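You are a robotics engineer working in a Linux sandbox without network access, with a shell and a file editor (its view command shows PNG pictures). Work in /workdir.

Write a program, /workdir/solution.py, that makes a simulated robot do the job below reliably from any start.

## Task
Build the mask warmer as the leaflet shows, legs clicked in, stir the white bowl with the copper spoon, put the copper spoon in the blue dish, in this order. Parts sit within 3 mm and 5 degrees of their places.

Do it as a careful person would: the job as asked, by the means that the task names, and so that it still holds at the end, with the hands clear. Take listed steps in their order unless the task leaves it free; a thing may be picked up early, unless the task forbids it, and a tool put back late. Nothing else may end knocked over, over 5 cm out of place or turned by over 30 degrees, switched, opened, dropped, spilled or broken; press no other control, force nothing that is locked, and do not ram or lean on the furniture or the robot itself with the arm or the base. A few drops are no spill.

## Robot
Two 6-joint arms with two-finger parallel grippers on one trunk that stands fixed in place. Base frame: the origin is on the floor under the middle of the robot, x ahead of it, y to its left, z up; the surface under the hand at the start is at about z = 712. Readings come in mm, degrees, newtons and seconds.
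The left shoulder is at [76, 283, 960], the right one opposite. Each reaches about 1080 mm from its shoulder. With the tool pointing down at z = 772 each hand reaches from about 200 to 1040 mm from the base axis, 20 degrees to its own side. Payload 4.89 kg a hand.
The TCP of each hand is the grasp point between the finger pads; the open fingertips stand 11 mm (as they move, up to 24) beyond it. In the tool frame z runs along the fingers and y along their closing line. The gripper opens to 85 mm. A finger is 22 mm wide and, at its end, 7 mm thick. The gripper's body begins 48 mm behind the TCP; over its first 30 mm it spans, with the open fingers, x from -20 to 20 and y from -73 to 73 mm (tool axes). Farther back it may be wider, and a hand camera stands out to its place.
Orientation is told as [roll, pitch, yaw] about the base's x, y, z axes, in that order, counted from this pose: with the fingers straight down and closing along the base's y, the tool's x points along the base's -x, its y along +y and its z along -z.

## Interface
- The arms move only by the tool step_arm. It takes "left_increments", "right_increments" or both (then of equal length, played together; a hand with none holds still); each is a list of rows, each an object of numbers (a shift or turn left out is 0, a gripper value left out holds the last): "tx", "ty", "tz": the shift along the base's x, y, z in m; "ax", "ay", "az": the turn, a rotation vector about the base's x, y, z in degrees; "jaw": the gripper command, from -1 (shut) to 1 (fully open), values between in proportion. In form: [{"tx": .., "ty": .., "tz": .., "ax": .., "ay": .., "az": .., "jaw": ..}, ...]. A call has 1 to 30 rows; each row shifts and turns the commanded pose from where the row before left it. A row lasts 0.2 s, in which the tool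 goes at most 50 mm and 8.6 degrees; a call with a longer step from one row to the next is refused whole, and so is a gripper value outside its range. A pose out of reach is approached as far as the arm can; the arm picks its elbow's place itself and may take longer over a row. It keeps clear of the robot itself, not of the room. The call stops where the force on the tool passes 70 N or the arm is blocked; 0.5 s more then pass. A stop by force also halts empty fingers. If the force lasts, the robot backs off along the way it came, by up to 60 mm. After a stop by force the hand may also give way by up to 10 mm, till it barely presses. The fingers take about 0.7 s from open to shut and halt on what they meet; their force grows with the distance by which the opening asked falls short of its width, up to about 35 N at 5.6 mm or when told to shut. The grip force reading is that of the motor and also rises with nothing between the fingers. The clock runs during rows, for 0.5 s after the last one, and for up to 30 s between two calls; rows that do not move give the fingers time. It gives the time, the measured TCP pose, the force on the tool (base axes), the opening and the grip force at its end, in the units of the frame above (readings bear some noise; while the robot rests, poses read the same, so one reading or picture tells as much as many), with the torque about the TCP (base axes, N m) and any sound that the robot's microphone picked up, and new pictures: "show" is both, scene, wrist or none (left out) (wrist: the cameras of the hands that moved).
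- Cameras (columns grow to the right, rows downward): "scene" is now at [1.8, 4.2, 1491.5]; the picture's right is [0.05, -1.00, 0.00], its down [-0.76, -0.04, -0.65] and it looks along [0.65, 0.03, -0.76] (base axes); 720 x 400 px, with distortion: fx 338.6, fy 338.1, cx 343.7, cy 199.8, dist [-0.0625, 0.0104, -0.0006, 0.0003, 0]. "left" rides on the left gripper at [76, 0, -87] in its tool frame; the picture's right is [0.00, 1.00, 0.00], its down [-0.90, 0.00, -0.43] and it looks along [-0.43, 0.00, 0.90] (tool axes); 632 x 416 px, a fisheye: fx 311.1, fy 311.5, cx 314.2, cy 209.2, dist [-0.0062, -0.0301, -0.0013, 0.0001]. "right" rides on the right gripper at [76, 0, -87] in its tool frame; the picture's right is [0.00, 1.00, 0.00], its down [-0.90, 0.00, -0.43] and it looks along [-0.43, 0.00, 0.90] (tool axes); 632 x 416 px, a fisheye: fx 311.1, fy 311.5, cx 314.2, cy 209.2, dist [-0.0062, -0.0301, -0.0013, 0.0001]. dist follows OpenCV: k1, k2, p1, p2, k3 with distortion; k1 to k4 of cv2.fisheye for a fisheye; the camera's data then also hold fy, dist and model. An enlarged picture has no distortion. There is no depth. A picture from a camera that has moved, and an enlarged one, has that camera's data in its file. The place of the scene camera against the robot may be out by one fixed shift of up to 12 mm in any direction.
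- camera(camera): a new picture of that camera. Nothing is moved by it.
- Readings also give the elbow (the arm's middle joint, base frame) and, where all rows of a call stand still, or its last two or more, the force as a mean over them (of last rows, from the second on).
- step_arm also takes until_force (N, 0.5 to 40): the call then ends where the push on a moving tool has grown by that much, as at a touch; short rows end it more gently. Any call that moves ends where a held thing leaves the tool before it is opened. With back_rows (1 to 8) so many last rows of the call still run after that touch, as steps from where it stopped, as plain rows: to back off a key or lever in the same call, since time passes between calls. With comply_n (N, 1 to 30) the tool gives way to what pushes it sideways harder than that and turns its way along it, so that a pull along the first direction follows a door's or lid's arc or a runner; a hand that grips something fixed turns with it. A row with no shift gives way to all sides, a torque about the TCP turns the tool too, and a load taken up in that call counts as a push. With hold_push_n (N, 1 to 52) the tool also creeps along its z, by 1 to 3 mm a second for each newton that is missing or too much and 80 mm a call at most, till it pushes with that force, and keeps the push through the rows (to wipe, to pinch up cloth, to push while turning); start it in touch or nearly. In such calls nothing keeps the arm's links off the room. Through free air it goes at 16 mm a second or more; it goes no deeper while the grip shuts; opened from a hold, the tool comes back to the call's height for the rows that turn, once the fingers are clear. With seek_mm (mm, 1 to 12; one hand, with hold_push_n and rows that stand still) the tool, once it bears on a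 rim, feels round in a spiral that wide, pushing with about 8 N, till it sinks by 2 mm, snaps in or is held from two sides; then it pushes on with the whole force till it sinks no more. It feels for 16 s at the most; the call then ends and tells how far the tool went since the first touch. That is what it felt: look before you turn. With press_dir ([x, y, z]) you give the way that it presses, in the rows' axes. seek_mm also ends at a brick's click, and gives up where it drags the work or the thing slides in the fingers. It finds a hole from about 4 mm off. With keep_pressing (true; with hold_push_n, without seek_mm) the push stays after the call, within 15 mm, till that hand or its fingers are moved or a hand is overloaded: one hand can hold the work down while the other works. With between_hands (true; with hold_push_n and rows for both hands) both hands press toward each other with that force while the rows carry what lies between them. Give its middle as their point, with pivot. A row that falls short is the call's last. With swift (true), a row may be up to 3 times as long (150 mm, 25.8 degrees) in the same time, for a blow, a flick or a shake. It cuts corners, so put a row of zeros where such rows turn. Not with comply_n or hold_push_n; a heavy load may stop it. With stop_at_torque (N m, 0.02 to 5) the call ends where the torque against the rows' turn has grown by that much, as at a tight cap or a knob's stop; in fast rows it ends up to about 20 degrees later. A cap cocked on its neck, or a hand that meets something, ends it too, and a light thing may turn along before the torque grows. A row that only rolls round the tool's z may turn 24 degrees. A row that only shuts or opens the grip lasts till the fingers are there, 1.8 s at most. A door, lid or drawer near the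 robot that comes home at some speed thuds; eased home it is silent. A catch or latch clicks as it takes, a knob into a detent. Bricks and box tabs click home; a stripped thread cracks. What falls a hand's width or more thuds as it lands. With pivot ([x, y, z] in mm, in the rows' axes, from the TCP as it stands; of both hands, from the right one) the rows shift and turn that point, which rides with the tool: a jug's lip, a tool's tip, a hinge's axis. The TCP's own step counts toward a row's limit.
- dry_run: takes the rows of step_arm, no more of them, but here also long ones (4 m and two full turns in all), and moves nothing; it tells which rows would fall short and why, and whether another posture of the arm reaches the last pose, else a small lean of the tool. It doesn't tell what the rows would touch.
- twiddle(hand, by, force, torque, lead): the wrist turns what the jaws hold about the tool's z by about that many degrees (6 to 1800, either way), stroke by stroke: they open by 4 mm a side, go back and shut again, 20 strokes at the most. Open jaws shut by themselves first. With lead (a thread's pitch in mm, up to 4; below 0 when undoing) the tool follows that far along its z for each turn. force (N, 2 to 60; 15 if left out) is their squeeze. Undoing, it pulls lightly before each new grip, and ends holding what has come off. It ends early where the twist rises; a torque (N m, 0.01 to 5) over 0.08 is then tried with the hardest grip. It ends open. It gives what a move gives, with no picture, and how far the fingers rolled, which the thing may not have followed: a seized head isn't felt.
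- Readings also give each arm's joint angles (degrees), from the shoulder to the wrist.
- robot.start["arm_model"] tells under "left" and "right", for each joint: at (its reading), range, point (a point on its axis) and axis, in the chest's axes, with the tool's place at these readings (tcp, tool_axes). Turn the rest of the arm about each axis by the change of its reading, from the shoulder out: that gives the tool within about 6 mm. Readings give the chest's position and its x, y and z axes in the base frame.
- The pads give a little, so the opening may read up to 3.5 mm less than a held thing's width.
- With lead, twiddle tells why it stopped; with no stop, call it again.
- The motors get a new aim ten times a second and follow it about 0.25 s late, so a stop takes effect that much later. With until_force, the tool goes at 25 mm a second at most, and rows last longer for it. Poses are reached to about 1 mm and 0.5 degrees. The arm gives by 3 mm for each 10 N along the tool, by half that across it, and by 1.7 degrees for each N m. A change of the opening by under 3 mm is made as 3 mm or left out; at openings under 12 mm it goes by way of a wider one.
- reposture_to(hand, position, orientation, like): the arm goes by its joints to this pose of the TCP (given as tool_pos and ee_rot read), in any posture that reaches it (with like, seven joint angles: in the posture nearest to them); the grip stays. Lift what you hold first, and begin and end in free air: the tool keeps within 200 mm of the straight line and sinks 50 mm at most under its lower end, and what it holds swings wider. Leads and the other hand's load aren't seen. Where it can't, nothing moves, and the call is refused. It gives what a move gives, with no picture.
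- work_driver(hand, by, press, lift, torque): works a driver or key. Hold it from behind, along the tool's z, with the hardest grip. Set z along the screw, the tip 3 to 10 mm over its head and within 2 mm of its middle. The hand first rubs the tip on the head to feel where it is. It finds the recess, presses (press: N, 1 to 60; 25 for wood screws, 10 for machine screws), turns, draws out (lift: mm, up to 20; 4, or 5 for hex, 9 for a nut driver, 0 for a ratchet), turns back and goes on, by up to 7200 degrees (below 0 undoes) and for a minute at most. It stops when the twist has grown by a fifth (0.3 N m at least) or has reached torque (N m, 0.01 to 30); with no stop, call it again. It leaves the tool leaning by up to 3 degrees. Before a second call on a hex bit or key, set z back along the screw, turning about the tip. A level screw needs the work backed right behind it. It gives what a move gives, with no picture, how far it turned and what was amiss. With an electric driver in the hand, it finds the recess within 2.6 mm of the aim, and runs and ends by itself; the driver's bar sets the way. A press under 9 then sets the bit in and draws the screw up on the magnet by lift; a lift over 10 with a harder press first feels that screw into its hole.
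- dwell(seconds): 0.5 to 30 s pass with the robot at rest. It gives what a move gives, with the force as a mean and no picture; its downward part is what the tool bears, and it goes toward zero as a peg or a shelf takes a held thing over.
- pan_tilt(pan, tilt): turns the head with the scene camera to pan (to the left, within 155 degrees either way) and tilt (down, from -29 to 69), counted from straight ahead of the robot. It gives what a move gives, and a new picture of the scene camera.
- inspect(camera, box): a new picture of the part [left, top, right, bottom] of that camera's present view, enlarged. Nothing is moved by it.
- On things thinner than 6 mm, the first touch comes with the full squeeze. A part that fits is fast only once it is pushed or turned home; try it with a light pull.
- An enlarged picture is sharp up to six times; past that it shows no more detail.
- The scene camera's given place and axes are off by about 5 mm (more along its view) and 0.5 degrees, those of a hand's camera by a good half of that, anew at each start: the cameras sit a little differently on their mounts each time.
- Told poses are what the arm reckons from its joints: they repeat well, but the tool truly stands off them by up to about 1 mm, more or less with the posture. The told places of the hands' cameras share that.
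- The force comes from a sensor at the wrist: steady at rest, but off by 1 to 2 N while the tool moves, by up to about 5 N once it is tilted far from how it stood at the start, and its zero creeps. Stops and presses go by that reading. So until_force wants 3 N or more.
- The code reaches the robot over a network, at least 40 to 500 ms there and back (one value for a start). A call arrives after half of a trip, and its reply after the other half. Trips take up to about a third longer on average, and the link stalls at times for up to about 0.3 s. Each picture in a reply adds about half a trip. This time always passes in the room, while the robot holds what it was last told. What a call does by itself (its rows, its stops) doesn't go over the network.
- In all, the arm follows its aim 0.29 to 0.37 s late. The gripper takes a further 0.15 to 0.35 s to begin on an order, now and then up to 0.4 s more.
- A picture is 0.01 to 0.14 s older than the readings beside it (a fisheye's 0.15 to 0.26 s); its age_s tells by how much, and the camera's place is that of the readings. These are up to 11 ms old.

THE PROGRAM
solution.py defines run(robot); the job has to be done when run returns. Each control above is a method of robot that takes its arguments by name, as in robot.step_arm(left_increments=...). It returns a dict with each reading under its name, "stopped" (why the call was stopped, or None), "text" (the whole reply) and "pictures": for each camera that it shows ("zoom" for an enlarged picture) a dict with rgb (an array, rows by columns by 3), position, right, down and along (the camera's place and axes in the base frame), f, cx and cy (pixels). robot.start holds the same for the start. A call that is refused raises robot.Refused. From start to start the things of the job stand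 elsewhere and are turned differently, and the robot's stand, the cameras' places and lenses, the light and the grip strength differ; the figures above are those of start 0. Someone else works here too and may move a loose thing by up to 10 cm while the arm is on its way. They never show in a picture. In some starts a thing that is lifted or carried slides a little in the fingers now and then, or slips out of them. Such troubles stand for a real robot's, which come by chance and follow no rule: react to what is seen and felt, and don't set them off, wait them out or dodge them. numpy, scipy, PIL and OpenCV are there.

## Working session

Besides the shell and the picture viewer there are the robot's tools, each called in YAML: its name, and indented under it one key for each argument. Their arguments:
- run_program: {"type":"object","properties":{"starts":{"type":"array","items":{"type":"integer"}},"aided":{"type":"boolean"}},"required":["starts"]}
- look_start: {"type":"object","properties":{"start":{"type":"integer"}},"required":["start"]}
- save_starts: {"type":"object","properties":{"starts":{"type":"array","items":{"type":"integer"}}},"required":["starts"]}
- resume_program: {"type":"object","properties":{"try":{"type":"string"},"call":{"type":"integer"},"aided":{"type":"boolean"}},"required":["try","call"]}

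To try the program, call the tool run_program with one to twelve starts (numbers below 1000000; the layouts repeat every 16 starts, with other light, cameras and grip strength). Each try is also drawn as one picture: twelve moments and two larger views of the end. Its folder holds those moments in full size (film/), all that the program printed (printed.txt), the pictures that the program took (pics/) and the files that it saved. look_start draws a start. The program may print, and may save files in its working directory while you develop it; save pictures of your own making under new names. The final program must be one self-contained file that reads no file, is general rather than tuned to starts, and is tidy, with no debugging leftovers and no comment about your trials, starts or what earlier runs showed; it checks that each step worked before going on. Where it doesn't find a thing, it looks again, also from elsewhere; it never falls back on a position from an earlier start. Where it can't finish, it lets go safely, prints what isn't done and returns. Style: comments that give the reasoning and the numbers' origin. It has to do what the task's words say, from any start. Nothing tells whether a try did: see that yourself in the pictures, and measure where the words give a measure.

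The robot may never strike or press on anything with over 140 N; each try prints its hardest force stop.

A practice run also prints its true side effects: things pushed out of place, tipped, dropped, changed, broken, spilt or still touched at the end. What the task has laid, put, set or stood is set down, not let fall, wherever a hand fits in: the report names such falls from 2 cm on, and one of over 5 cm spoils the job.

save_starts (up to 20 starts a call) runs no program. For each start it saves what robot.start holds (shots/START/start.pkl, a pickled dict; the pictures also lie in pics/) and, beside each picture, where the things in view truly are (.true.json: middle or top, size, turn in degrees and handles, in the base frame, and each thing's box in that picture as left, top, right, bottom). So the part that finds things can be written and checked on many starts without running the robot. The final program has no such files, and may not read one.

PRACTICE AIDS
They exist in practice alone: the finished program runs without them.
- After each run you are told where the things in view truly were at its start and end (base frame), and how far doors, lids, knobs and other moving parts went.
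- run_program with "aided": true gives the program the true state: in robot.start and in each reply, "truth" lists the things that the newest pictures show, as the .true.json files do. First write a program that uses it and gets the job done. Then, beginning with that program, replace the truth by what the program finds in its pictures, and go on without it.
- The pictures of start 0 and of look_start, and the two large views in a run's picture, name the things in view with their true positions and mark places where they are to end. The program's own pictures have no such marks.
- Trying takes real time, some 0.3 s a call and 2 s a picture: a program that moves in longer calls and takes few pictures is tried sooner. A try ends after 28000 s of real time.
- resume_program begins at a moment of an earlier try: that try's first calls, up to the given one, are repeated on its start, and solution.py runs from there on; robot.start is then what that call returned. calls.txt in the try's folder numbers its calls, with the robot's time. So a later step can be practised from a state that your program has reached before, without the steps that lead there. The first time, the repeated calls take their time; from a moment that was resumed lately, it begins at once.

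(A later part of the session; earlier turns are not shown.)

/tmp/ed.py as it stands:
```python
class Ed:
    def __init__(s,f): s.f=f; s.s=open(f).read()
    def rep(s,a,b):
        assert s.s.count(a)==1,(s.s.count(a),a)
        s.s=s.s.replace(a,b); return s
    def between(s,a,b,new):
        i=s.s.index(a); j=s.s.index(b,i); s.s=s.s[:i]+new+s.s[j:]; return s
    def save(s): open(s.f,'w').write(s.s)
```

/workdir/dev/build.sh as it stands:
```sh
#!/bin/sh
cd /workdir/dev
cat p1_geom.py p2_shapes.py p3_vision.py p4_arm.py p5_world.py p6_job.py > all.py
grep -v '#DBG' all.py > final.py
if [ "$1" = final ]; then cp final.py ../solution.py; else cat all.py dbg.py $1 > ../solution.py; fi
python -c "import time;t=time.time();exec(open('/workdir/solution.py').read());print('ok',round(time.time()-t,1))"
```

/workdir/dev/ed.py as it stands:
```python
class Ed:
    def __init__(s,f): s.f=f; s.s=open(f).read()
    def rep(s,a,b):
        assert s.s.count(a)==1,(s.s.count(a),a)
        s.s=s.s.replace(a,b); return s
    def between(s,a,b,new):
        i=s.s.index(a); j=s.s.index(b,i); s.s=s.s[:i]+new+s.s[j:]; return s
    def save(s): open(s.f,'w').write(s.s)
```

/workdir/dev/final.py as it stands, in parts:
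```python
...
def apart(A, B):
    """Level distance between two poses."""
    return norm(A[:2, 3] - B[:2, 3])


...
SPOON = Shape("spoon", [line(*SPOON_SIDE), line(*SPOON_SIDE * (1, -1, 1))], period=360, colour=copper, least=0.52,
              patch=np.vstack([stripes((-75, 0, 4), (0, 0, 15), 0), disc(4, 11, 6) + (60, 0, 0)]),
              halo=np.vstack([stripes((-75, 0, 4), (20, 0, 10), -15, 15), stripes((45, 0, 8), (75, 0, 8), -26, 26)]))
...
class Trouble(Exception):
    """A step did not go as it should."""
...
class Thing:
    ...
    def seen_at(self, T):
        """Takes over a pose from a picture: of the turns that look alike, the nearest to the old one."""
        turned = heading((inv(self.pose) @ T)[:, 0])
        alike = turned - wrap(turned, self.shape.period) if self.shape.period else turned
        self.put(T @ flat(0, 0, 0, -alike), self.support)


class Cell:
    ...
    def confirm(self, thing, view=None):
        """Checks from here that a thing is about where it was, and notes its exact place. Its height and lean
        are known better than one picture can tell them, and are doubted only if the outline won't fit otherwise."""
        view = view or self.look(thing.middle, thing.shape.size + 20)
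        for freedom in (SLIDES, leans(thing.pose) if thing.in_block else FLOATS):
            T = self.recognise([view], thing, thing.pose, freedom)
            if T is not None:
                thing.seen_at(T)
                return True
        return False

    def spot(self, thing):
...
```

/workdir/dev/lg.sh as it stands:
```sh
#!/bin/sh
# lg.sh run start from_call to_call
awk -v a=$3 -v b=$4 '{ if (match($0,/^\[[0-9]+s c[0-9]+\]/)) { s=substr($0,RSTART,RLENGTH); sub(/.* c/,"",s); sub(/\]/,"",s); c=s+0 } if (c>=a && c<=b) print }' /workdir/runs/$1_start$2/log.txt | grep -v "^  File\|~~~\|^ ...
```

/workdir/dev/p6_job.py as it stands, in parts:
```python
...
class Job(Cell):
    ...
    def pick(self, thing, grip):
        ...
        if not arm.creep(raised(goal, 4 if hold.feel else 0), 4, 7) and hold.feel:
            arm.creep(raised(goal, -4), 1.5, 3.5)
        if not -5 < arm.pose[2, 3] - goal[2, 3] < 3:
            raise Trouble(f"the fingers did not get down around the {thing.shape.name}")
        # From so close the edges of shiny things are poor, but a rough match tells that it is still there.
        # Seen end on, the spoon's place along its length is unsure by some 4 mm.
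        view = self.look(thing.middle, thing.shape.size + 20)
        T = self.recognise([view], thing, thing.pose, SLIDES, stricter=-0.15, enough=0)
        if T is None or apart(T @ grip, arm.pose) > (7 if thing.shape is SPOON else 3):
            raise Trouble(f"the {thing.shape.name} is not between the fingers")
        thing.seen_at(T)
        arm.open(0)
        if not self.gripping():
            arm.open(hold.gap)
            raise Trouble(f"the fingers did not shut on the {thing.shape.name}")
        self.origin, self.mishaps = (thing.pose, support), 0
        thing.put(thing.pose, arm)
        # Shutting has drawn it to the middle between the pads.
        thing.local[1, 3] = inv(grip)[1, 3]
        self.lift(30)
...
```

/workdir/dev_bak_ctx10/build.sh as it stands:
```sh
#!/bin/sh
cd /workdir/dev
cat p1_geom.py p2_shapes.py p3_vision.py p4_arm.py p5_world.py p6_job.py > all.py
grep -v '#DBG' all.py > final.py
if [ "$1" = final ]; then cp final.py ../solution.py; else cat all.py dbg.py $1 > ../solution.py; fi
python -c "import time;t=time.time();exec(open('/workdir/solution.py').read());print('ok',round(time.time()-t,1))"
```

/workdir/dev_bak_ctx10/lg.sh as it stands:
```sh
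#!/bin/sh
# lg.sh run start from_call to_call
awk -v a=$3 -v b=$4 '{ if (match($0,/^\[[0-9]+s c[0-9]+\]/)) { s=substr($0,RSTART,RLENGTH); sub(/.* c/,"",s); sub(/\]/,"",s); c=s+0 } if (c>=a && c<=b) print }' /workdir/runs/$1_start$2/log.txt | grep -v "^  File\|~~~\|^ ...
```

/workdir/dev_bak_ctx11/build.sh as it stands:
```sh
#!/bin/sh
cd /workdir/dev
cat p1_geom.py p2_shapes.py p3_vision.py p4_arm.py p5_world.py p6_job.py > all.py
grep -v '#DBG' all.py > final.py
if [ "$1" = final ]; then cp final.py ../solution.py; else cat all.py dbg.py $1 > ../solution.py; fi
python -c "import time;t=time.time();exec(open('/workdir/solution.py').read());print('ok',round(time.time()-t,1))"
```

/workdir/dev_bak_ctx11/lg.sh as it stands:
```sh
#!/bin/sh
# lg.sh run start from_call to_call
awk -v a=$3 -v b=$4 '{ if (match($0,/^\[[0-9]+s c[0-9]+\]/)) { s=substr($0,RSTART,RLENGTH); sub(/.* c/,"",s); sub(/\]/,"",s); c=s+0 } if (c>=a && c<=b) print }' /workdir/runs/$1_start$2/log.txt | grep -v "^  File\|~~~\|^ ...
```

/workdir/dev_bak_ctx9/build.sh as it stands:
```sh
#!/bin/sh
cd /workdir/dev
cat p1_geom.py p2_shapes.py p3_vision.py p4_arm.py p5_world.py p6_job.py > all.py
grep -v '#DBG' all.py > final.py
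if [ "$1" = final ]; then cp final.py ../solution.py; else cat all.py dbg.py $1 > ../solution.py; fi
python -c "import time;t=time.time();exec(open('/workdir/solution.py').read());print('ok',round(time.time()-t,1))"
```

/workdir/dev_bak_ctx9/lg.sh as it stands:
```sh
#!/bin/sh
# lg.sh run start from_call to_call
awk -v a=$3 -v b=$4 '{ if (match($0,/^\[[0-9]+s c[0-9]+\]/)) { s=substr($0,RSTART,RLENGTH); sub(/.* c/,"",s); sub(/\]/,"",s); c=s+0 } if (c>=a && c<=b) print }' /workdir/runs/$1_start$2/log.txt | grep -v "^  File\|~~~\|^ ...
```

```bash
cd /workdir/dev; cat p1_geom.py p4_arm.py dbg.py
```

```text
"""Builds the mask warmer, stirs its bowl and lays the spoon in its dish, all with the left hand.

The leaflet's order is: the cup into the base, the candle into the cup, the four legs into the base,
the plate onto the legs, the bowl into the plate's ring.

The head's camera tells roughly where things are. The hand's camera then measures each from close by,
by fitting its outline to the picture's edges: just before it is taken, while it is in the fingers, and
once it has been set down. The last millimetres down are always gone by feel. A step that goes wrong
raises Trouble and is begun again from what the cameras then show.

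Lengths are in mm, angles in degrees and forces in N.
"""
import functools
import itertools

import cv2
import numpy as np
from scipy.ndimage import median_filter
from scipy.optimize import least_squares
from scipy.spatial import Delaunay, KDTree
from scipy.spatial.transform import Rotation


# ------------------------------------------------------------------ poses
# A pose is a 4x4 matrix, in the base frame unless it is said otherwise.

# The table's height as it is told; the fingertips measure it before anything is taken.
TABLE = 712.0
UP = np.array([0.0, 0.0, 1.0])
inv = np.linalg.inv
norm = np.linalg.norm


def turn(vector):
    """Rotation matrix of a rotation vector in degrees."""
    return Rotation.from_rotvec(np.asarray(vector, float), degrees=True).as_matrix()


def turn_vector(R):
    return Rotation.from_matrix(R[:3, :3]).as_rotvec(degrees=True)


def pose(place=(0, 0, 0), R=np.eye(3)):
    T = np.eye(4)
    T[:3, :3], T[:3, 3] = R, place
    return T


def flat(x, y, z, yaw=0.0):
    """A level pose."""
    return pose((x, y, z), turn(yaw * UP))


def raised(T, height):
    return pose(height * UP) @ T


def nudged(T, d):
    """T shifted by d[:3] and turned about its own origin by d[3:] (degrees)."""
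    return pose(T[:3, 3] + d[:3], turn(d[3:]) @ T[:3, :3])


def about(T, point, axis):
    """The nudge that turns T about an axis through a point."""
    return np.concatenate([np.cross(np.radians(axis), T[:3, 3] - point), axis])


def apply(T, points):
    return np.asarray(points, float) @ T[:3, :3].T + T[:3, 3]


def heading(vector):
    return np.degrees(np.arctan2(vector[1], vector[0]))


def tilt(T):
    """Angle between a part's own up and the vertical."""
    return np.degrees(np.arccos(np.clip(T[2, 2], -1, 1)))


def apart(A, B):
    """Level distance between two poses."""
    return norm(A[:2, 3] - B[:2, 3])


def wrap(angle, period=360):
    return (angle + period / 2) % period - period / 2


# ------------------------------------------------------------------ the arm

# The tool's axes at an orientation of [0, 0, 0].
DOWN = np.diag([-1.0, 1.0, -1.0])
# From arm_model: where the left arm's first two axes cross.
SHOULDER = np.array([60.0, 420.0, 960.0])


class Trouble(Exception):
    """A step did not go as it should."""


def tool(yaw, lean=(0, 0)):
    """The tool's axes: leant about its own level x and y, and then turned about the vertical."""
    return turn(yaw * UP) @ turn((*lean, 0)) @ DOWN


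def posture(T):
    """For the left tool at T: the arm's direction, the span from its shoulder to its wrist, and
    the last joint's angle. The lengths are those of arm_model."""
    wrist = T[:3, 3] - 242 * T[:3, 2] - SHOULDER
    azimuth = np.arctan2(wrist[1], wrist[0]) + np.arcsin(min(1, 134 / norm(wrist[:2])))
    side = np.array([-np.sin(azimuth), np.cos(azimuth), 0])
    link = np.cross(T[:3, 2], side)
    link /= norm(link)
    roll = heading((-link @ T[:3, 0], -link @ T[:3, 1]))
    return np.degrees(azimuth), norm(wrist + 134 * side - 100 * link), roll


def within_reach(T, margin=22):
    """The arm is straight at 817 mm and its last joint ends at 175 degrees; both get a margin."""
    _, span, roll = posture(T)
    return span < 817 - margin and abs(roll) < 169


def drawn_in(T):
    """T, shifted toward the shoulder if the arm would have to be all but straight for it."""
    azimuth, span, _ = posture(T)
    return pose(turn(azimuth * UP) @ (min(0, 1.1 * (807 - span)), 0, 0)) @ T


def route(start, goal, step):
    """Poses from start to goal that begin and end gently, no more than step mm and 7 degrees apart.
    Yaw and lean change apart from each other, so a level load stays level, and the yaw goes the
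    way round that the last joint can follow."""
    ends = []
    for T in (start, goal):
        _, _, z, w = Rotation.from_matrix(T[:3, :3] @ DOWN).as_quat()
        azimuth, _, roll = posture(T)
        yaw = azimuth + roll + wrap(2 * heading((w, z)) - azimuth - roll)
        ends.append(np.array([*T[:3, 3], yaw, *turn_vector(turn(-yaw * UP) @ T[:3, :3] @ DOWN)[:2]]))
    change = ends[1] - ends[0]
    # Half way, the eased motion is 1.5 times as fast as its mean.
    count = int(1.5 * max(norm(change[:3]) / step, norm(change[3:]) / 7)) + 1
    shares = np.arange(1, count + 1) / count
    return [pose(p[:3], tool(p[3], p[4:])) for p in ends[0] + np.outer(shares ** 2 * (3 - 2 * shares), change)]


class Arm:
    """One arm, with its latest readings."""

    def __init__(self, robot, side):
        self.robot, self.side, self.reply = robot, side, robot.start

    @property
    def pose(self):
        R = Rotation.from_euler("xyz", self.reply[f"{self.side}_ee_rot"], degrees=True).as_matrix()
        return pose(self.reply[f"{self.side}_tool_pos"], R @ DOWN)

    @property
    def gap(self):
        return self.reply[f"{self.side}_grip_width"]

    def play(self, rows, **options):
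        """Plays the rows and tells why they were stopped, if they were."""
        for first in range(0, len(rows), 30):
            self.reply = self.robot.step_arm(**{f"{self.side}_increments": rows[first:first + 30]}, **options)
            if self.reply["stopped"]:
                break
        return self.reply["stopped"]

    def rows(self, poses):
        """Rows are counted from the measured pose, which also makes up for sag and backlash."""
        steps = [(*(b[:3, 3] - a[:3, 3]) / 1000, *turn_vector(b[:3, :3] @ a[:3, :3].T))
                 for a, b in itertools.pairwise([self.pose, *poses])]
        return [dict(zip(("tx", "ty", "tz", "ax", "ay", "az"), map(float, step))) for step in steps]

    def follow(self, poses):
        """Goes through free air, to within three times the arm's usual error. The still rows let it
        come to rest for a picture."""
        for _ in range(2):
            stopped = self.play(self.rows(poses) + [{}, {}])
            if stopped:
                raise Trouble(stopped)
            if norm(self.pose[:3, 3] - poses[-1][:3, 3]) < 3:
                return
            poses = route(self.pose, poses[-1], 15)
        raise Trouble("the arm fell short of its aim")

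    def move(self, goal, step=40):
        self.follow(route(self.pose, goal, step))

    def creep(self, goal, step, force):
        """Goes straight to goal at step mm a row, and tells whether a touch ended that early."""
        change = goal[:3, 3] - self.pose[:3, 3]
        count = int(norm(change) / step) + 1
        poses = [pose(self.pose[:3, 3] + change * (k + 1) / count, self.pose[:3, :3]) for k in range(count)]
        stopped = self.play(self.rows(poses) + [{}], until_force=force)
        if stopped and "left the tool" in stopped:
            raise Trouble(stopped)
        return bool(stopped)

    def push(self, force, **options):
        """Pushes straight down, and tells whether something was heard to snap in."""
        self.play([{}] * 6, hold_push_n=force, press_dir=[0, 0, -1], **options)
        return "heard: snap" in self.reply["text"]

    def ease_off(self):
        """Takes back a push, which leaves the aim about half a millimetre too deep for each newton."""
        for _ in range(3):
            force = self.reply[f"{self.side}_ft_force"][2]
            if force > 2.5:
                self.play([{"tz": force * 0.48 / 2000}] * 2 + [{}, {}])

    def open(self, gap):
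        """Sets the fingers gap mm apart, of 85 at the most; 0 shuts them with their whole force."""
        self.play([{"jaw": gap / 42.5 - 1}, {}])


# ===== development only
import time, os, pickle, traceback
_J=[None]; _n=[0]; _log=[]
def _t(): return f"[{_J[0].robot._t:.0f}s c{_J[0].robot._c}]"
def _p(T): return f"({T[0,3]:.1f},{T[1,3]:.1f},{T[2,3]:.1f} y{heading(T[:,0]):.1f} t{tilt(T):.1f})"
def _draw(v,sh,T,others):
    im=np.uint8(v.picture['rgb'])[...,::-1].copy()
    m=edge_matches(v,sh,T,1.0,others)
    if len(m[0]):
        px=v.project(apply(T,m[0])); ok=m[3]&(abs(((px-m[1])*m[2]).sum(1))<max(1.2,.5/v.pixel(T[:3,3])))
        for p,k in zip(px,ok): cv2.circle(im,tuple(np.int32(p*4)),4,(0,255,0) if k else (255,0,255),-1,cv2.LINE_AA,2)
    return im
_rec=Cell.recognise
def _recognise(self,views,thing,T,freedom,*a,**k):
    import sys
    who=sys._getframe(1).f_code.co_name; view=views[-1]
    r=_rec(self,views,thing,T,freedom,*a,**k); others=self.solids(but=[thing])
    F=r if r is not None else fit(views,thing.shape,T,freedom,others)
    sh,c=agreement(views,thing.shape,F,others); _n[0]+=1
    print(_t(),f"#{_n[0]} {who} {thing.shape.name} {'ok' if r is not None else 'NO'} {_p(F)} d={(F[:3,3]-T[:3,3]).round(1)} r={turn_vector(F@inv(T)).round(1)} ag={sh:.2f}/{c} col={colour_share(view,thing.shape,F,others):.2f}")
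    cv2.imwrite(f"ov{_n[0]:03d}.jpg",_draw(view,thing.shape,F,others))
    if len(views)>1: cv2.imwrite(f"ov{_n[0]:03d}far.jpg",_draw(views[0],thing.shape,F,others))
    pickle.dump(dict(picture=dict(view.picture,rgb=cv2.imencode('.jpg',np.uint8(view.picture['rgb']),[1,97])[1]),camera=view.camera,hand=self.arm.pose,gap=self.arm.gap,name=thing.shape.name,T=T,F=F,freedom=np.array(freedom,float),things=[(t.shape.name,t.pose) for t in self.things if t is not thing]),open(f"rec{_n[0]:03d}.pkl",'wb'))
    return r
Cell.recognise=_recognise
_init=Trouble.__init__
def _tinit(self,*a): _init(self,*a); print(_t(),'TROUBLE',str(a[0])[:330])
Trouble.__init__=_tinit
def _wrap(cls,name,after):
    f=getattr(cls,name)
    def g(self,*a,**k):
        r=f(self,*a,**k); print(_t(),name,after(self,r,*a)); return r
    setattr(cls,name,g)
_wrap(Cell,'calibrate',lambda s,r,*a:(s.mount_error.round(2),_p(a[0].pose)))
_wrap(Cell,'feel_table',lambda s,r,*a:round(s.table,2))
def _before(cls,name,say):
    f=getattr(cls,name)
    def g(self,*a,**k):
        print(_t(),name,say(self,*a)); return f(self,*a,**k)
    setattr(cls,name,g)
_before(Job,'pick',lambda s,th,g:(th.shape.name,_p(th.pose),np.round(posture(th.pose@g)),(s.hold.rest@g)[:3,2:].T.round(2).tolist(),'camx',round((s.hold.rest@g)[0,0],1)))
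_before(Job,'bring',lambda s,se,lo:np.round(posture(se.place(lo)@inv(s.load.local))))
_before(Job,'lay_down',lambda s,T,su:_p(T))
_before(Job,'make_room',lambda s,th,*a:th.shape.name)
_wrap(Job,'survey',lambda s,r:[(t.shape.name,t.pose[:2,3].round().tolist()) for t in s.things[:8]])
_wrap(Cell,'seek',lambda s,r,th:(th.shape.name,_p(th.pose)))
_wrap(Job,'line_up',lambda s,r,pl,*a:(s.load.pose[:3,3]-pl[:3,3]).round(2))
_wrap(Arm,'creep',lambda s,r,g,*a:(r,(s.pose[:3,3]-g[:3,3]).round(1),s.reply['left_ft_force'],_p(_J[0].load.pose) if _J[0].load else ''))
_wrap(Arm,'ease_off',lambda s,r:(s.reply['left_tool_pos'],s.reply['left_ft_force']))
class _Robot:
    def __init__(s,r): s._r=r; s._t=0; s._c=0; s.start=r.start; s.Refused=r.Refused
    def __getattr__(s,n):
        f=getattr(s._r,n)
        def g(**k):
            r=f(**k); s._c+=1; s._t=r.get('time_s',s._t)
            if n=='step_arm':
                ex=[l[:260] for l in r['text'].split('\n') if not l.startswith(('left','right','time_s','chest','head pan','truth')) and 'the force on the tool changed' not in l and l.strip()]
                rows=k.get('left_increments',[{}])
                if ex or 'hold_push_n' in k or rows[0].get('jaw')==-1: print(_t(),'   ',r['left_tool_pos'],'w',r['left_grip_width'],'g',r['left_grip_force'],'F',r['left_ft_force'],ex)
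            return r
        return g
_jinit=Job.__init__
def _ji(self,robot): _J[0]=self; _jinit(self,robot)
Job.__init__=_ji
_run=run
def run(robot):
    import sys,io,contextlib
    np.set_printoptions(suppress=True,precision=1,linewidth=200)
    t0=time.process_time(); out=io.StringIO()
    with contextlib.redirect_stdout(out):
        try: _run(_Robot(robot))
        except Exception: print(traceback.format_exc()[-900:])
    open('log.txt','w').write(out.getvalue())
    L=out.getvalue().strip().split('\n')
    print('cpu',round(time.process_time()-t0),[l.replace('TROUBLE ','')[:75] for l in L if 'TROUBLE' in l][:7],'|',L[-1][:100])
```

```bash
cd /workdir/dev; cat p3_vision.py
```

```text
# ------------------------------------------------------------------ pictures

class View:
    """A picture with its camera. blockers: (pose, solids) of what rides with that camera."""

    def __init__(self, picture, blockers=()):
        self.picture, self.blockers = picture, list(blockers)
        axes = np.column_stack([picture[k] for k in ("right", "down", "along")])
        self.camera = pose(picture["position"], axes)

    def logs(self):
        """In logarithms an edge is as strong in shade as in the sun; the 20 keeps the grain down."""
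        return np.log(cv2.GaussianBlur(np.float32(self.picture["rgb"]), (0, 0), 0.8) + 20)

    def project(self, points):
        """The pixels of points. What lies over 60 degrees off a fisheye's axis is put out of the picture."""
        c = self.picture
        x, y, z = np.moveaxis(apply(inv(self.camera), points), -1, 0)
        if c.get("model") == "fisheye":
            r = np.hypot(x, y) + 1e-9
            a = np.arctan2(r, z)
            scale = np.where(a < 1.05, a * np.polyval([*c["dist"][::-1], 1], a * a), 9) / r
        else:
            scale = 1 / np.maximum(z, 1e-3)
            if c.get("model") == "radial":
                # Only for aiming enlargements, so the tiny tangential terms are left out.
                scale = scale * np.polyval([c["dist"][1], c["dist"][0], 1], (x * x + y * y) * scale ** 2)
        return np.stack([c["f"] * x * scale + c["cx"], c.get("fy", c["f"]) * y * scale + c["cy"]], -1)

    def inside(self, pixels, border=3):
        return ((pixels >= border) & (pixels < np.array(self.picture["rgb"].shape[1::-1]) - border)).all(-1)

    def sees(self, points, blockers=()):
        """Which points are in the picture and not behind one of the solids."""
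        eye = self.camera[:3, 3]
        seen = self.inside(self.project(points))
        starts = points + 0.8 * (eye - points) / norm(eye - points, axis=1, keepdims=True)
        for T, solids in [*self.blockers, *blockers]:
            start = apply(inv(T), starts)
            way = apply(inv(T), eye) - start + 1e-7
            for solid in solids:
                seen &= ~solid.crossed(start, way)
        return seen

    def pixel(self, point):
        """The size of a pixel at that point, in mm."""
        return norm(point - self.camera[:3, 3]) / self.picture["f"]

    def tints(self):
        """Each pixel's lightness, redness and yellowness against the median of the 30 cm around it."""
        cell = max(4.0, 20 * self.picture["f"] / (self.camera[2, 3] - TABLE))
        coarse = cv2.resize(self.logs, None, fx=1 / cell, fy=1 / cell, interpolation=cv2.INTER_AREA)
        around = cv2.resize(median_filter(coarse, (15, 15, 1)), self.logs.shape[1::-1])
        return (self.logs - around) @ np.float32([[1 / 3, 1, 0], [1 / 3, -1, 1], [1 / 3, 0, -1]])

    def tinted(self, colour, points):
        """Which of these points (rows by columns of them) pass that colour test."""
        pixels = self.project(points)
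        return colour(*np.moveaxis(sample(self.tints, pixels), -1, 0)) & self.inside(pixels)


def stitched(tiles):
    """One picture from enlargements that share their camera's place and axes."""
    f = tiles[0]["f"]
    corners = np.vstack([(np.array([(0, 0), t["rgb"].shape[1::-1]]) - (t["cx"], t["cy"])) * f / t["f"]
                         for t in tiles])
    (left, top), (width, height) = corners.min(0), np.ptp(corners, axis=0).astype(int)
    rgb = np.zeros((height, width, 3), np.uint8)
    for t in tiles:
        k = f / t["f"]
        shift = np.array([[k, 0, -left - k * t["cx"]], [0, k, -top - k * t["cy"]]])
        cv2.warpAffine(np.uint8(t["rgb"]), shift, (width, height), rgb, borderMode=cv2.BORDER_TRANSPARENT)
    return dict(tiles[0], rgb=rgb, fy=f, cx=-left, cy=-top)


def sample(image, pixels):
    return cv2.remap(image, np.clip(pixels, -9, 9999).astype(np.float32), None, cv2.INTER_LINEAR,
                     borderMode=cv2.BORDER_REPLICATE)


def edge_matches(view, shape, T, window, others=()):
    """For each visible edge point of the shape at T, the picture's edge within window mm of it.
    Gives the points (shape frame), the edges' pixels, their normals, and whether one was found."""
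    rows = shape.outline(T, view.camera[:3, 3])
    rows = rows[view.sees(apply(T, rows[:, :3]), [(T, shape.solids), *others])]
    if not len(rows):
        return np.zeros((0, 3)), np.zeros((0, 2)), np.zeros((0, 2)), np.zeros(0, bool)
    pixels = view.project(apply(T, rows[:, :3]))
    along = view.project(apply(T, rows[:, :3] + 0.1 * rows[:, 3:])) - pixels
    along /= norm(along, axis=1, keepdims=True) + 1e-12
    normal = along[:, ::-1] * (1, -1)
    span = max(2.0, window / view.pixel(T[:3, 3]))
    offsets = np.arange(-np.ceil(span) - 2, np.ceil(span) + 2.1, 0.5)
    across = pixels[:, None] + offsets[:, None] * normal[:, None]
    cuts = [sample(view.logs, across + k * along[:, None]) for k in (-1.5, 0, 1.5)]
    profile = np.mean(cuts, 0)
    slope = norm(profile[:, 2:] - profile[:, :-2], axis=2)
    before, here, after, offsets = slope[:, :-2], slope[:, 1:-1], slope[:, 2:], offsets[2:-2]
    # The table's grain and soft shadows stay under 0.02 a pixel. Shiny parts are full of edges, so one
    # has to run within 27 degrees of the right way. Of several a strong, near one is taken.
    askew = norm(cuts[2] - cuts[0], axis=2)[:, 2:-2] / 3
    peak = (here >= before) & (here > after) & (here > np.maximum(0.02, 2 * askew)) & (abs(offsets) <= span)
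    merit = peak * np.sqrt(here) * np.exp(-(offsets / span) ** 2)
    index = np.arange(len(rows)), merit.argmax(1)
    curve = np.minimum(before[index] - 2 * here[index] + after[index], -1e-9)
    offset = offsets[index[1]] + np.clip(0.25 * (before[index] - after[index]) / curve, -0.5, 0.5)
    found = merit.max(1) > 0
    # Where the picture is burnt out, a missing edge tells nothing.
    keep = found | (profile[:, profile.shape[1] // 2].max(1) < np.log(252 + 20))
    return rows[keep, :3], (pixels + offset[:, None] * normal)[keep], normal[keep], found[keep]


def misses(view, T, matches):
    """How far, in pixels, the shape at T lies from the edges that were matched."""
    points, edges, normal, found = matches
    return ((view.project(apply(T, points[found])) - edges[found]) * normal[found]).sum(1)


def agreement(views, shape, T, others=()):
    """The share of the shape's visible edge points that lie on an edge, and their number. The shapes
    are true to half a millimetre; between two places of the camera comes the arm's own error of one."""
    close, count, slack = 0, 0, 0.5 if len(views) == 1 else 1.0
    for view in views:
        matches = edge_matches(view, shape, T, 2 * slack, others)
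        close += np.sum(abs(misses(view, T, matches)) < max(1.2, slack / view.pixel(T[:3, 3])))
        count += len(matches[0])
    return close / max(1, count), count


def fit(views, shape, T, freedom, others=(), windows=(4, 2, 1, 1)):
    """Draws the shape from T onto the edges in one or more views. freedom holds the ways in which
    it may move, one a row, each as long as such a move is likely to be."""
    freedom = np.array(freedom, float)
    x, unit = np.zeros(len(freedom)), np.eye(len(freedom))
    for window in windows:
        matched = [(view, edge_matches(view, shape, nudged(T, x @ freedom), window, others),
                    max(0.6, window / 4 / view.pixel(T[:3, 3]))) for view in views]
        for _ in range(3):
            miss, *moved = [np.concatenate([misses(view, P, matches) / scale for view, matches, scale in matched])
                            for P in (nudged(T, (x + d) @ freedom) for d in (0, *0.01 * unit))]
            slopes = (moved - miss) / 0.01
            # Stray edges count less. Neighbours err alike, so all together count as 20 readings.
            weights = 20 / max(20, len(miss)) / (1 + miss ** 2)
            x -= np.linalg.solve(slopes * weights @ slopes.T + unit, slopes * weights @ miss + x)
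    return nudged(T, x @ freedom)


def wide_fit(views, shape, T, freedom, others=(), stride=0.3, enough=0.8, leaps=()):
    """fit draws the shape over no more than some 3 mm, so it is begun anew at strides to either side
    along each freedom, and after each of the leaps, till enough of the edges agree or that makes no
    clear difference any more."""
    nudges = [k * stride * np.array(way) for way in freedom for k in range(-3, 4)] + list(leaps)
    T = fit(views, shape, T, freedom, others)
    share = agreement(views, shape, T, others)[0]
    while share < enough:
        tries = [fit(views, shape, nudged(T, nudge), freedom, others) for nudge in nudges]
        shares = [agreement(views, shape, other, others)[0] for other in tries]
        if max(shares) < share + 0.04:
            break
        T, share = tries[np.argmax(shares)], max(shares)
    return T


# Freedoms: a thing that stands slides and turns. A camera that is off along its view also shows
# it too high or too low, and one that has fallen may be tilted as well.
SLIDES = np.diag([6, 6, 0, 0, 0, 5])[[0, 1, 5]]
FLOATS = np.vstack([SLIDES, (0, 0, 7, 0, 0, 0)])


def tumbles(shape, T):
    """The freedom of a thing that may lie any way near T."""
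    return [*np.diag([5] * 6)[:3], *(about(T, shape.middle(T), 6 * axis) for axis in np.eye(3))]


def leans(T):
    """The freedom of a leg in a hole of the block, where it can lean by some 12 degrees."""
    return [*SLIDES[:2] / 10, *(about(T, apply(T, 5 * UP), 14 * axis) for axis in np.eye(3)[:2])]


def colour_share(view, shape, T, others=()):
    """How much more of the shape's own face has its colour than of the ground beside it."""
    if shape.colour is None:
        return 1.0
    shares = []
    for points in (apply(T, shape.patch), apply(T, shape.halo)):
        points = points[view.sees(points, others)]
        shares.append(view.tinted(shape.colour, points[None]).mean() if len(points) else 0.0)
    return shares[0] - shares[1]


def foot_first(views, T):
    """A lying leg's pose the right way round: its foot is brass, and the pin on its top is steel."""
    foot, pin = (np.mean([sample(view.tints, view.project(apply(T, [[(0, 0, z) for z in heights]])))[..., 2]
                          for view in views]) for heights in (range(2, 6), range(82, 86)))
    print('   ends', round(foot,2), round(pin,2)) #DBG
    return T if foot > pin else T @ pose((0, 0, 88), turn((180, 0, 0)))


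def steadied(before, seen, view):
    """The pose of a leg in the fingers. One picture tells the direction of its foot well, but its distance
    only to 4 mm. So unless it has slid or swung by more, it is put on that line of sight at the height and
    lean it had before. Measured against the holes, the outline shows the foot 0.7 mm too far from the camera."""
    old, new = (apply(T, 11 * UP) for T in (before, seen))
    if abs(new - old)[2] > 4 or norm(turn_vector(seen @ inv(before))) > 4:
        return seen
    sight = new - view.camera[:3, 3]
    return pose((new - old - sight * ((new - old)[2] / sight[2] + 0.7 / norm(sight[:2]))) * (1, 1, 0)) @ before


def search(view, shape, centre, reach, cell, count=4):
    """The likeliest poses of a shape that stands at the height of centre, within reach of it.
    The picture is redrawn as a plan at each height where the shape has edges, and the edges of
    the plan are matched against the shape's, at every place and turn."""
    rim = int(norm(shape.halo[:, :2], axis=1).max(initial=shape.radius) / cell) + 2
    ticks = np.arange(-int(reach / cell) - rim, int(reach / cell) + rim + 1) * cell
    grid = np.stack([*np.meshgrid(ticks, ticks), np.zeros((len(ticks),) * 2)], -1) + centre
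    rows = shape.edges[(shape.edges[:, 2] > 1.5)]
    levels = np.round(rows[:, 2] / 4)
    smooth = cv2.GaussianBlur(view.logs, (0, 0), max(0.3, 0.35 * cell / view.pixel(centre)))
    plans = {}
    for level in np.unique(levels):
        pixels = view.project(grid + rows[levels == level, 2].mean() * UP)
        dy, dx = np.gradient(sample(smooth, pixels), axis=(0, 1))
        # Directions as doubled angles, so that light-to-dark and dark-to-light count alike;
        # the strength levels off, so that a faint whole outline beats a bright piece of one.
        weight = view.inside(pixels) / ((dx * dx + dy * dy).sum(2) + 0.04 ** 2)
        plans[level] = [cv2.GaussianBlur(np.float32(weight * part.sum(2)), (0, 0), 0.8)
                        for part in (dx * dx - dy * dy, 2 * dx * dy)]
    if shape.colour:
        tinted = np.float32(view.tinted(shape.colour, grid + shape.patch[:, 2].mean() * UP))

    def match(plan, points, values):
        """For each place, the sum of the plan's cells under these points, times their values."""
        stamp = np.zeros((2 * rim + 1,) * 2, np.float32)
        cells = np.round(points[:, :2] / cell).astype(int) + rim
        np.add.at(stamp, (cells[:, 1], cells[:, 0]), values)
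        return cv2.matchTemplate(plan, stamp, cv2.TM_CCORR)

    yaws = np.arange(0, shape.period or 1, np.degrees(2 * cell / shape.radius) if shape.period else 1)
    best, best_yaw = -np.inf, 0.0
    for yaw in yaws:
        R = turn(yaw * UP)
        doubled = 2 * (np.arctan2(rows[:, 4], rows[:, 3]) + np.radians(yaw + 90))
        score = sum(match(plan, rows[levels == level, :3] @ R.T, wave(doubled[levels == level]) / len(rows))
                    for level, pair in plans.items() for plan, wave in zip(pair, (np.cos, np.sin)))
        if shape.colour:
            inner, outer = (match(tinted, p @ R.T, 1 / max(1, len(p))) for p in (shape.patch, shape.halo))
            score = score * (0.3 + 0.7 * np.maximum(inner - outer, 0))
        best, best_yaw = np.maximum(score, best), np.where(score > best, yaw, best_yaw)
    places = grid[rim:-rim, rim:-rim]
    found = []
    for _ in range(count):
        index = np.unravel_index(best.argmax(), best.shape)
        found.append((float(best[index]), flat(*places[index], best_yaw[index])))
        best[norm(places - places[index], axis=2) < 0.4 * shape.radius] = -np.inf
    return found
```

```bash
cd /workdir; grep -h -B1 "not between the fingers" runs/061_start*/log.txt | grep -v "^Trouble\|^--" | sed 's/array//g; s/  */ /g' | cut -c1-200 | head -40
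```

```text
[408s c197] #57 pick bowl ok (598.0,-159.8,712.5 y-3.3 t0.0) d=[0.3 0.2 0. ] r=[ 0. 0. -3.3] ag=0.66/130 col=0.63
[408s c197] TROUBLE the bowl is not between the fingers
[441s c213] #63 pick bowl ok (597.7,-159.9,712.5 y-1.8 t0.0) d=[-0.6 0. 0. ] r=[ 0. 0. -2.9] ag=0.78/129 col=0.64
[441s c213] TROUBLE the bowl is not between the fingers
[473s c229] #69 pick bowl ok (598.0,-159.8,712.5 y-1.8 t0.0) d=[-0. 0.3 0. ] r=[ 0. 0. -3.] ag=0.75/130 col=0.64
[473s c229] TROUBLE the bowl is not between the fingers
[560s c252] #85 pick bowl ok (702.9,-263.3,712.1 y-2.6 t0.0) d=[ 0.3 -0.4 0. ] r=[ 0. 0. -2.6] ag=0.86/129 col=0.35
[560s c252] TROUBLE the bowl is not between the fingers
[574s c234] #65 pick bowl ok (657.0,-145.7,712.1 y-3.0 t0.0) d=[ 0. -0.5 0. ] r=[ 0. 0. -3.] ag=0.75/131 col=0.39
[574s c234] TROUBLE the bowl is not between the fingers
[464s c200] #58 pick bowl ok (596.1,-159.4,711.4 y-2.5 t0.0) d=[-0.6 0.3 0. ] r=[ 0. 0. -2.5] ag=0.77/133 col=0.67
[464s c200] TROUBLE the bowl is not between the fingers
[502s c216] #64 pick bowl ok (596.5,-159.3,711.4 y-1.8 t0.0) d=[-0.3 0.7 0. ] r=[ 0. 0. -1.8] ag=0.66/130 col=0.67
[502s c216] TROUBLE the bowl is not between the fingers
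[567s c245] #73 pick bowl ok (765.8,-4.9,803.1 y19.3 t0.0) d=[1. 0.1 0. ] r=[0. 0. 3.3] ag=0.61/113 col=0.71
[567s c245] TROUBLE the bowl is not between the fingers
```

```bash
cd /workdir; grep "TROUBLE" runs/061_start*/log.txt | sed 's/runs.061_//; s/log.txt//' | cut -c1-150; cat dev/t29.py; cat dev/t30.py
```

```text
start141/:[90s c28] TROUBLE the cup is no longer there
start142/:[127s c49] TROUBLE the candle is no longer there
start143/:[408s c197] TROUBLE the bowl is not between the fingers
start143/:[441s c213] TROUBLE the bowl is not between the fingers
start143/:[473s c229] TROUBLE the bowl is not between the fingers
start146/:[124s c50] TROUBLE the candle is no longer there
start146/:[405s c183] TROUBLE the leg is not in the fingers as it was taken
start146/:[599s c278] TROUBLE the bowl is not in the fingers as it was taken
start153/:[374s c178] TROUBLE stopped in row 10 (left hand): the held thing left the tool; the commanded pose is now the measured one
start153/:[614s c271] TROUBLE the spoon has slipped out or turned over
start153/:[620s c275] TROUBLE the spoon has slipped out or turned over
start154/:[250s c109] TROUBLE the leg has slid down in the fingers
start154/:[293s c130] TROUBLE the leg has slid down in the fingers
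start154/:[391s c176] TROUBLE the leg has slid down in the fingers
start156/:[429s c168] TROUBLE the leg did not click
start157/:[82s c27] TROUBLE the cup is no longer there
start157/:[560s c252] TROUBLE the bowl is not between the fingers
start158/:[574s c234] TROUBLE the bowl is not between the fingers
start159/:[464s c200] TROUBLE the bowl is not between the fingers
start159/:[502s c216] TROUBLE the bowl is not between the fingers
start160/:[567s c245] TROUBLE the bowl is not between the fingers
import glob,re,numpy as np
rows=[]
for f in sorted(glob.glob('/workdir/runs/05[3-9]_start*/log.txt')):
    L=open(f).read().split('\n'); name=f.split('/')[-2]
    table=None; i=0
    for i,l in enumerate(L):
        m=re.search(r'feel_table ([\d.]+)',l)
        if m: table=float(m[1])
        if 'pick (\'leg\'' in l: dz=[]; rr=[]; upright='t0.0' in l
        m=re.search(r'in hand leg \[([^\]]*)\] \[([^\]]*)\]',l)
        if m: dz.append(np.array(m[1].split(),float)); rr.append(np.array(m[2].split(),float)); last='leg'
        elif 'in hand' in l: last='other'
        if 'line_up' in l and last=='leg':
            m=re.search(r"creep \((\w+).*'\(([-\d.]+),([-\d.]+),([-\d.]+)",L[i+1])
            if not m: continue
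            h=float(m[4])-table-9.5
            seq=[];j=i+2
            while j<len(L) and not re.search('spot|TROUBLE|confirm|bring',L[j]):
                m2=re.search(r'\[([-\d.]+), ([-\d.]+), ([-\d.]+)\] w ([\d.]+) g ([\d.]+) F \[([-\d.]+), ([-\d.]+), ([-\d.]+)\] (.*)',L[j])
                if m2: seq.append((float(m2[3]),float(m2[5]),float(m2[8]),'snap' in m2[9],re.findall(r'first touch: (\[.*?\])',m2[9])))
                j+=1
            rows.append((name,upright,h,np.sum(dz,0)[2],np.sum(rr,0)[1],seq,'TROUBLE' in L[j]))
print(len(rows))
h=np.array([r[2]-r[3] for r in rows]); dz=np.array([r[3] for r in rows]); 
print('touch height hist',np.histogram(h,[-5,-1,1,2,4,6,8,9,10,11,12,20]))
print('dz hist',np.histogram(dz,[-30,-6,-4,-3,-2,-1,0,1,2,3,10]))
print('pitch',np.histogram([r[4] for r in rows],[-30,-3,-2,-1,-.5,0,.5,1,2,3,30]))
print('pushes',np.bincount([len(r[5]) for r in rows]))
print('grip',np.percentile([r[5][0][1] for r in rows],[0,10,25,50,75,100]))
for r in rows:
    if any(s[4] for s in r[5]) or r[6] or len(r[5])>2: print(r[0],r[1],'h %.1f dz %.1f pitch %.1f g %.0f'%(r[2],r[3],r[4],r[5][0][1]),[(s[0],s[2],'S' if s[3] else '',*s[4]) for s in r[5]],'TROUBLE'*r[6])
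import glob,re,numpy as np
np.set_printoptions(suppress=True,precision=2,linewidth=200)
rows=[]
for f in sorted(glob.glob('/workdir/runs/05[3-9]_start*/log.txt')):
    L=open(f).read().split('\n'); name=f.split('/')[-2]
    for i,l in enumerate(L):
        m=re.search(r'feel_table ([\d.]+)',l)
        if m: table=float(m[1])
        if 'pick (\'leg\'' in l: dz=[]; rr=[]; upright='t0.0' in l; lean=eval(re.search(r'\[\[.*?\]',l)[0][1:])
        m=re.search(r'in hand leg \[([^\]]*)\] \[([^\]]*)\]',l)
        if m: dz.append(np.array(m[1].split(),float)); rr.append(np.array(m[2].split(),float)); last='leg'
        elif 'in hand' in l: last='other'
        if 'line_up' in l and last=='leg' and upright:
            lu=np.array(re.search(r'line_up \[(.*)\]',l)[1].split(),float)
            m=re.search(r"creep \((\w+), array\(\[(.*?)\]\), \[(.*?)\].*'\(([-\d.]+),([-\d.]+),([-\d.]+)",L[i+1])
            if not m: continue
            h=float(m[6])-table-9.5-np.sum(dz,0)[2]
            F0=np.array(m[3].split(','),float); dd=np.array(m[2].split(','),float)
            m2=re.search(r'\[([-\d.]+), ([-\d.]+), ([-\d.]+)\] w ([\d.]+) g ([\d.]+) F \[(.*?)\]',L[i+2])
            F=np.array(m2[6].split(','),float)
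            rows.append((h,np.sum(dz,0)[2],np.sum(rr,0)[1],*(F-F0)[:2],*(lu+dd)[:2],np.hypot(*lean[:2]),int(name.split('start')[1])))
R=np.array(rows); R=R[abs(R[:,2])<4]
hi=R[:,0]>6
print('hi',hi.sum(),R[hi].mean(0),R[hi].std(0)); print('lo',(~hi).sum(),R[~hi].mean(0),R[~hi].std(0))
for a,b in ((-4,-.5),(-.5,0),(0,.3),(.3,.6),(.6,1),(1,1.5),(1.5,4)):
    k=(R[:,2]>=a)&(R[:,2]<b); print('pitch',a,b,k.sum(),'hi share %.2f'%hi[k].mean(),'F',R[k,3:5].mean(0),'dz',R[k,1].mean().round(2))
for a,b in ((0,.05),(.05,.2),(.2,.4),(.4,1)):
    k=(R[:,7]>=a)&(R[:,7]<b); print('lean',a,b,k.sum(),'hi share %.2f'%hi[k].mean(),'F',R[k,3:5].mean(0),'dz',R[k,1].mean().round(2),'pitch',R[k,2].mean().round(2))
for c in (5,6):
  for a,b in ((-3,-.6),(-.6,-.2),(-.2,.2),(.2,.6),(.6,3)):
    k=(R[:,c]>=a)&(R[:,c]<b); print('miss','xy'[c-5],a,b,k.sum(),'hi share %.2f'%hi[k].mean(),'F',R[k,3:5].mean(0))
```

```bash
cd /workdir/dev; python - <<'E'
from ed import Ed
Ed('p6_job.py').rep('''        if T is None or apart(T @ grip, arm.pose) > (7 if thing.shape is SPOON else 3):
            raise Trouble(f"the {thing.shape.name} is not between the fingers")
        thing.seen_at(T)
''','''        if T is not None:
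            thing.seen_at(T)
        if T is None or apart(thing.pose @ grip, arm.pose) > (7 if thing.shape is SPOON else 3):
            raise Trouble(f"the {thing.shape.name} is not between the fingers")
''').save()
E
sed 's/05\[3-9\]/061/' t29.py > /tmp/t29.py; sed 's/05\[3-9\]/061/' t30.py > /tmp/t30.py; python /tmp/t29.py; python /tmp/t30.py 2>/dev/null
```

```text
49
touch height hist (array([ 0, 27,  5,  0,  0,  0,  6,  7,  2,  0,  1]), array([-5, -1,  1,  2,  4,  6,  8,  9, 10, 11, 12, 20]))
dz hist (array([ 0,  1,  0,  0,  0,  0, 47,  0,  0,  0]), array([-30,  -6,  -4,  -3,  -2,  -1,   0,   1,   2,   3,  10]))
pitch (array([ 0,  0,  0,  0,  0, 47,  0,  1,  0,  1]), array([-30. ,  -3. ,  -2. ,  -1. ,  -0.5,   0. ,   0.5,   1. ,   2. ,
         3. ,  30. ]))
pushes [ 0  4 44  0  1]
grip [21.7  22.34 25.7  32.   38.8  44.1 ]
061_start141 True h 10.2 dz 0.0 pitch 0.0 g 36 [(800.1, 12.1, ''), (784.5, -2.5, 'S', '[2.5, -0.4, -15.5]')] 
061_start156 True h 8.4 dz -4.2 pitch 1.6 g 22 [(799.9, 10.6, ''), (797.5, 6.8, '', '[-1.2, -0.8, -2.4]'), (780.5, 13.7, ''), (772.3, 41.3, '')] TROUBLE
hi 16 [  9.38  -0.26   0.1   -1.39   2.02   0.04  -0.03   0.02 152.25] [0.99 1.02 0.39 1.26 1.62 0.45 0.28 0.06 6.75]
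lo 32 [  0.77   0.     0.    -1.48   1.09   0.27   0.11   0.06 151.88] [0.23 0.   0.   0.88 0.38 0.36 0.22 0.1  6.7 ]
pitch -4 -0.5 0 hi share nan F [nan nan] dz nan
pitch -0.5 0 0 hi share nan F [nan nan] dz nan
pitch 0 0.3 47 hi share 0.32 F [-1.48  1.43] dz 0.0
pitch 0.3 0.6 0 hi share nan F [nan nan] dz nan
pitch 0.6 1 0 hi share nan F [nan nan] dz nan
pitch 1 1.5 0 hi share nan F [nan nan] dz nan
pitch 1.5 4 1 hi share 1.00 F [-0.1  0.2] dz -4.2
lean 0 0.05 36 hi share 0.39 F [-1.37  1.56] dz -0.12 pitch 0.04
lean 0.05 0.2 10 hi share 0.20 F [-1.65  0.9 ] dz 0.0 pitch 0.0
lean 0.2 0.4 2 hi share 0.00 F [-1.8   1.15] dz 0.0 pitch 0.0
lean 0.4 1 0 hi share nan F [nan nan] dz nan pitch nan
miss x -3 -0.6 2 hi share 1.00 F [-0.5  0.4]
miss x -0.6 -0.2 6 hi share 0.33 F [-0.67  0.67]
miss x -0.2 0.2 13 hi share 0.31 F [-1.21  1.46]
miss x 0.2 0.6 21 hi share 0.33 F [-1.84  1.63]
miss x 0.6 3 6 hi share 0.17 F [-1.68  1.55]
miss y -3 -0.6 0 hi share nan F [nan nan]
miss y -0.6 -0.2 5 hi share 0.60 F [-2.34  2.9 ]
miss y -0.2 0.2 30 hi share 0.37 F [-1.29  1.22]
miss y 0.2 0.6 11 hi share 0.09 F [-1.45  1.11]
miss y 0.6 3 2 hi share 0.50 F [-1.6   2.05]
```

```bash
cd /workdir/dev; ./lg.sh 061 154 103 110; echo; ./lg.sh 061 154 124 131; echo; ./lg.sh 061 154 170 177; echo ---; ./lg.sh 061 156 152 175
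```

```text
[239s c103] #29 confirm leg ok (745.1,141.2,720.9 y58.6 t0.0) d=[-0.7 0. 0. ] r=[0. 0. 0.] ag=0.92/130 col=0.97
[245s c105] creep (False, ([0.5, 0.4, 0.9]), [-0.2, -0.9, 0.5], '')
[245s c106] #30 pick leg ok (745.5,140.8,720.9 y58.5 t0.0) d=[ 0.4 -0.4 0. ] r=[ 0. 0. -0.1] ag=0.74/130 col=1.00
[247s c107] [742.8, 140.9, 789.9] w 14.1 g 23.1 F [-0.2, -2.0, 0.2] []
[250s c109] #31 check_load leg ok (745.1,141.8,735.0 y58.6 t0.5) d=[ 0.1 0. -14.6] r=[-0.4 0.1 -0.1] ag=0.80/93 col=1.00
 in hand leg [ 0.1 0. -14.6] [ 0.4 0.2 -0. ] w 13.6 slide 14.6
[250s c109] TROUBLE the leg has slid down in the fingers
[255s c110] creep (True, ([ 0.3, -0.2, 16.4]), [0.0, -1.2, -0.2], '(745.4,141.6,721.4 y58.6 t0.5)')
Trouble (click in leg 2): the leg has slid down in the fingers

[282s c124] #35 confirm leg ok (745.4,141.7,720.9 y58.6 t0.0) d=[-0.5 -0.1 0. ] r=[0. 0. 0.] ag=0.91/130 col=0.97
[288s c126] creep (False, ([0.4, 0.1, 0.4]), [0.0, -0.8, -0.3], '')
[288s c127] #36 pick leg ok (746.0,141.4,720.9 y58.5 t0.0) d=[ 0.6 -0.3 0. ] r=[ 0. 0. -0.1] ag=0.78/130 col=1.00
[290s c128] [743.0, 141.0, 789.3] w 13.6 g 22.4 F [-0.2, -1.8, 0.2] []
[293s c130] #37 check_load leg ok (745.9,141.3,721.6 y58.5 t0.8) d=[ -0.1 -0.7 -28.9] r=[-0.8 0.3 -0.1] ag=0.91/104 col=1.00
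 in hand leg [ -0.1 -0.7 -28.9] [ 0.7 0.5 -0. ] w 13.6 slide 28.9
[293s c130] TROUBLE the leg has slid down in the fingers
[297s c131] creep (True, ([ 0.2, 0. , 28.9]), [0.5, -1.4, -0.7], '(746.1,141.1,720.5 y58.5 t0.8)')
Trouble (click in leg 2): the leg has slid down in the fingers

[380s c170] #48 confirm leg ok (771.1,183.9,720.9 y58.6 t0.0) d=[-0.8 -0.2 0. ] r=[0. 0. 0.] ag=0.92/130 col=0.97
[386s c172] creep (False, ([-1.7, 0.1, 0.2]), [0.9, -0.4, 0.5], '')
[386s c173] #49 pick leg ok (771.3,183.7,720.9 y58.6 t0.0) d=[ 0.3 -0.2 0. ] r=[ 0. 0. -0.] ag=0.77/130 col=1.00
[388s c174] [769.4, 183.9, 787.6] w 14.1 g 22.9 F [0.2, -0.8, 1.1] []
[391s c176] #50 check_load leg ok (771.7,185.0,732.4 y58.6 t0.3) d=[ -0.3 0.7 -17.7] r=[ 0.2 0.3 -0. ] ag=0.80/89 col=1.00
 in hand leg [ -0.3 0.7 -17.7] [-0.3 0.2 0. ] w 13.6 slide 17.7
[391s c176] TROUBLE the leg has slid down in the fingers
[396s c177] creep (True, ([ 0. , 0.1, 17.8]), [0.3, -0.4, 0.6], '(771.7,185.1,720.2 y58.6 t0.3)')
Trouble (click in leg 3): the leg has slid down in the fingers
---
[377s c153] creep (False, ([-0.3, 0.3, 0. ]), [-1.6, 0.3, 0.3], '')
[377s c154] #44 pick leg ok (913.4,400.4,720.8 y62.3 t0.0) d=[0. 0.3 0. ] r=[0. 0. 0.] ag=0.62/129 col=0.50
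[380s c155] [913.2, 400.5, 787.1] w 13.6 g 22.2 F [-1.1, -0.1, 0.8] []
[383s c157] #45 check_load leg ok (914.0,401.9,750.7 y62.3 t0.7) d=[ 0.1 1.4 -0.6] r=[-0.4 0.7 0. ] ag=0.84/95 col=0.85
 in hand leg [-0.8 1.4 0. ] [0. 0. 0.] w 13.6 slide 1.6
[383s c157] bring [-19. 619. 3.]
[392s c159] #46 confirm base ok (767.4,65.3,711.8 y44.6 t0.0) d=[-0.6 -0.9 0. ] r=[0. 0. 0.] ag=0.85/130 col=0.96
[392s c160] #47 check_load leg ok (695.4,65.9,772.5 y44.7 t1.6) d=[ 1.1 -0.7 -4.2] r=[0.1 1.7 0. ] ag=0.84/96 col=0.79
 in hand leg [ 1.1 -0.7 -4.2] [ 0.4 1.6 -0. ] w 13.6 slide 5.0
[399s c161] line_up [-0.5 -0.2 16.2]
[402s c162] creep (True, ([ 0.1, 0. , 11.4]), [-0.5, 0.6, 1.1], '(693.6,65.5,729.7 y44.7 t0.2)')
[404s c163] [691.5, 64.8, 799.9] w 13.6 g 21.7 F [-0.6, 0.8, 10.6] []
[423s c165] [689.4, 64.1, 797.5] w 13.6 g 22.2 F [0.4, 1.9, 6.8] ['the left tool went since the first touch: [-1.2, -0.8, -2.4]']
[425s c166] [690.5, 63.3, 780.5] w 13.6 g 21.8 F [-0.5, 1.5, 13.7] []
[428s c167] [689.7, 63.1, 772.3] w 13.6 g 21.6 F [-8.4, 4.5, 41.3] []
[429s c168] TROUBLE the leg did not click
Trouble (click in leg 4): the leg did not click
[431s c169] [688.6, 63.3, 772.9] w 13.6 g 21.1 F [-0.8, 1.0, -0.5] []
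[434s c170] bring [-19. 610. 3.]
[436s c172] #48 confirm base ok (767.4,65.1,711.8 y44.6 t0.0) d=[-0.1 -0.2 0. ] r=[0. 0. 0.] ag=0.77/132 col=0.96
[436s c173] #49 check_load leg ok (691.6,67.4,803.9 y44.6 t3.2) d=[-2.3 1.3 26.8] r=[1.3 2.5 0. ] ag=0.87/38 col=1.00
 in hand leg [-2.3 1.3 26.8] [-0.6 2.8 -0. ] w 13.6 slide 26.8
[442s c175] #50 confirm base ok (768.5,66.6,711.8 y44.8 t0.0) d=[1.1 1.5 0. ] r=[0. 0. 0.1] ag=0.88/117 col=0.96
```

```bash
cd /workdir/dev; ./build.sh
```

```text
ok 0.5
```

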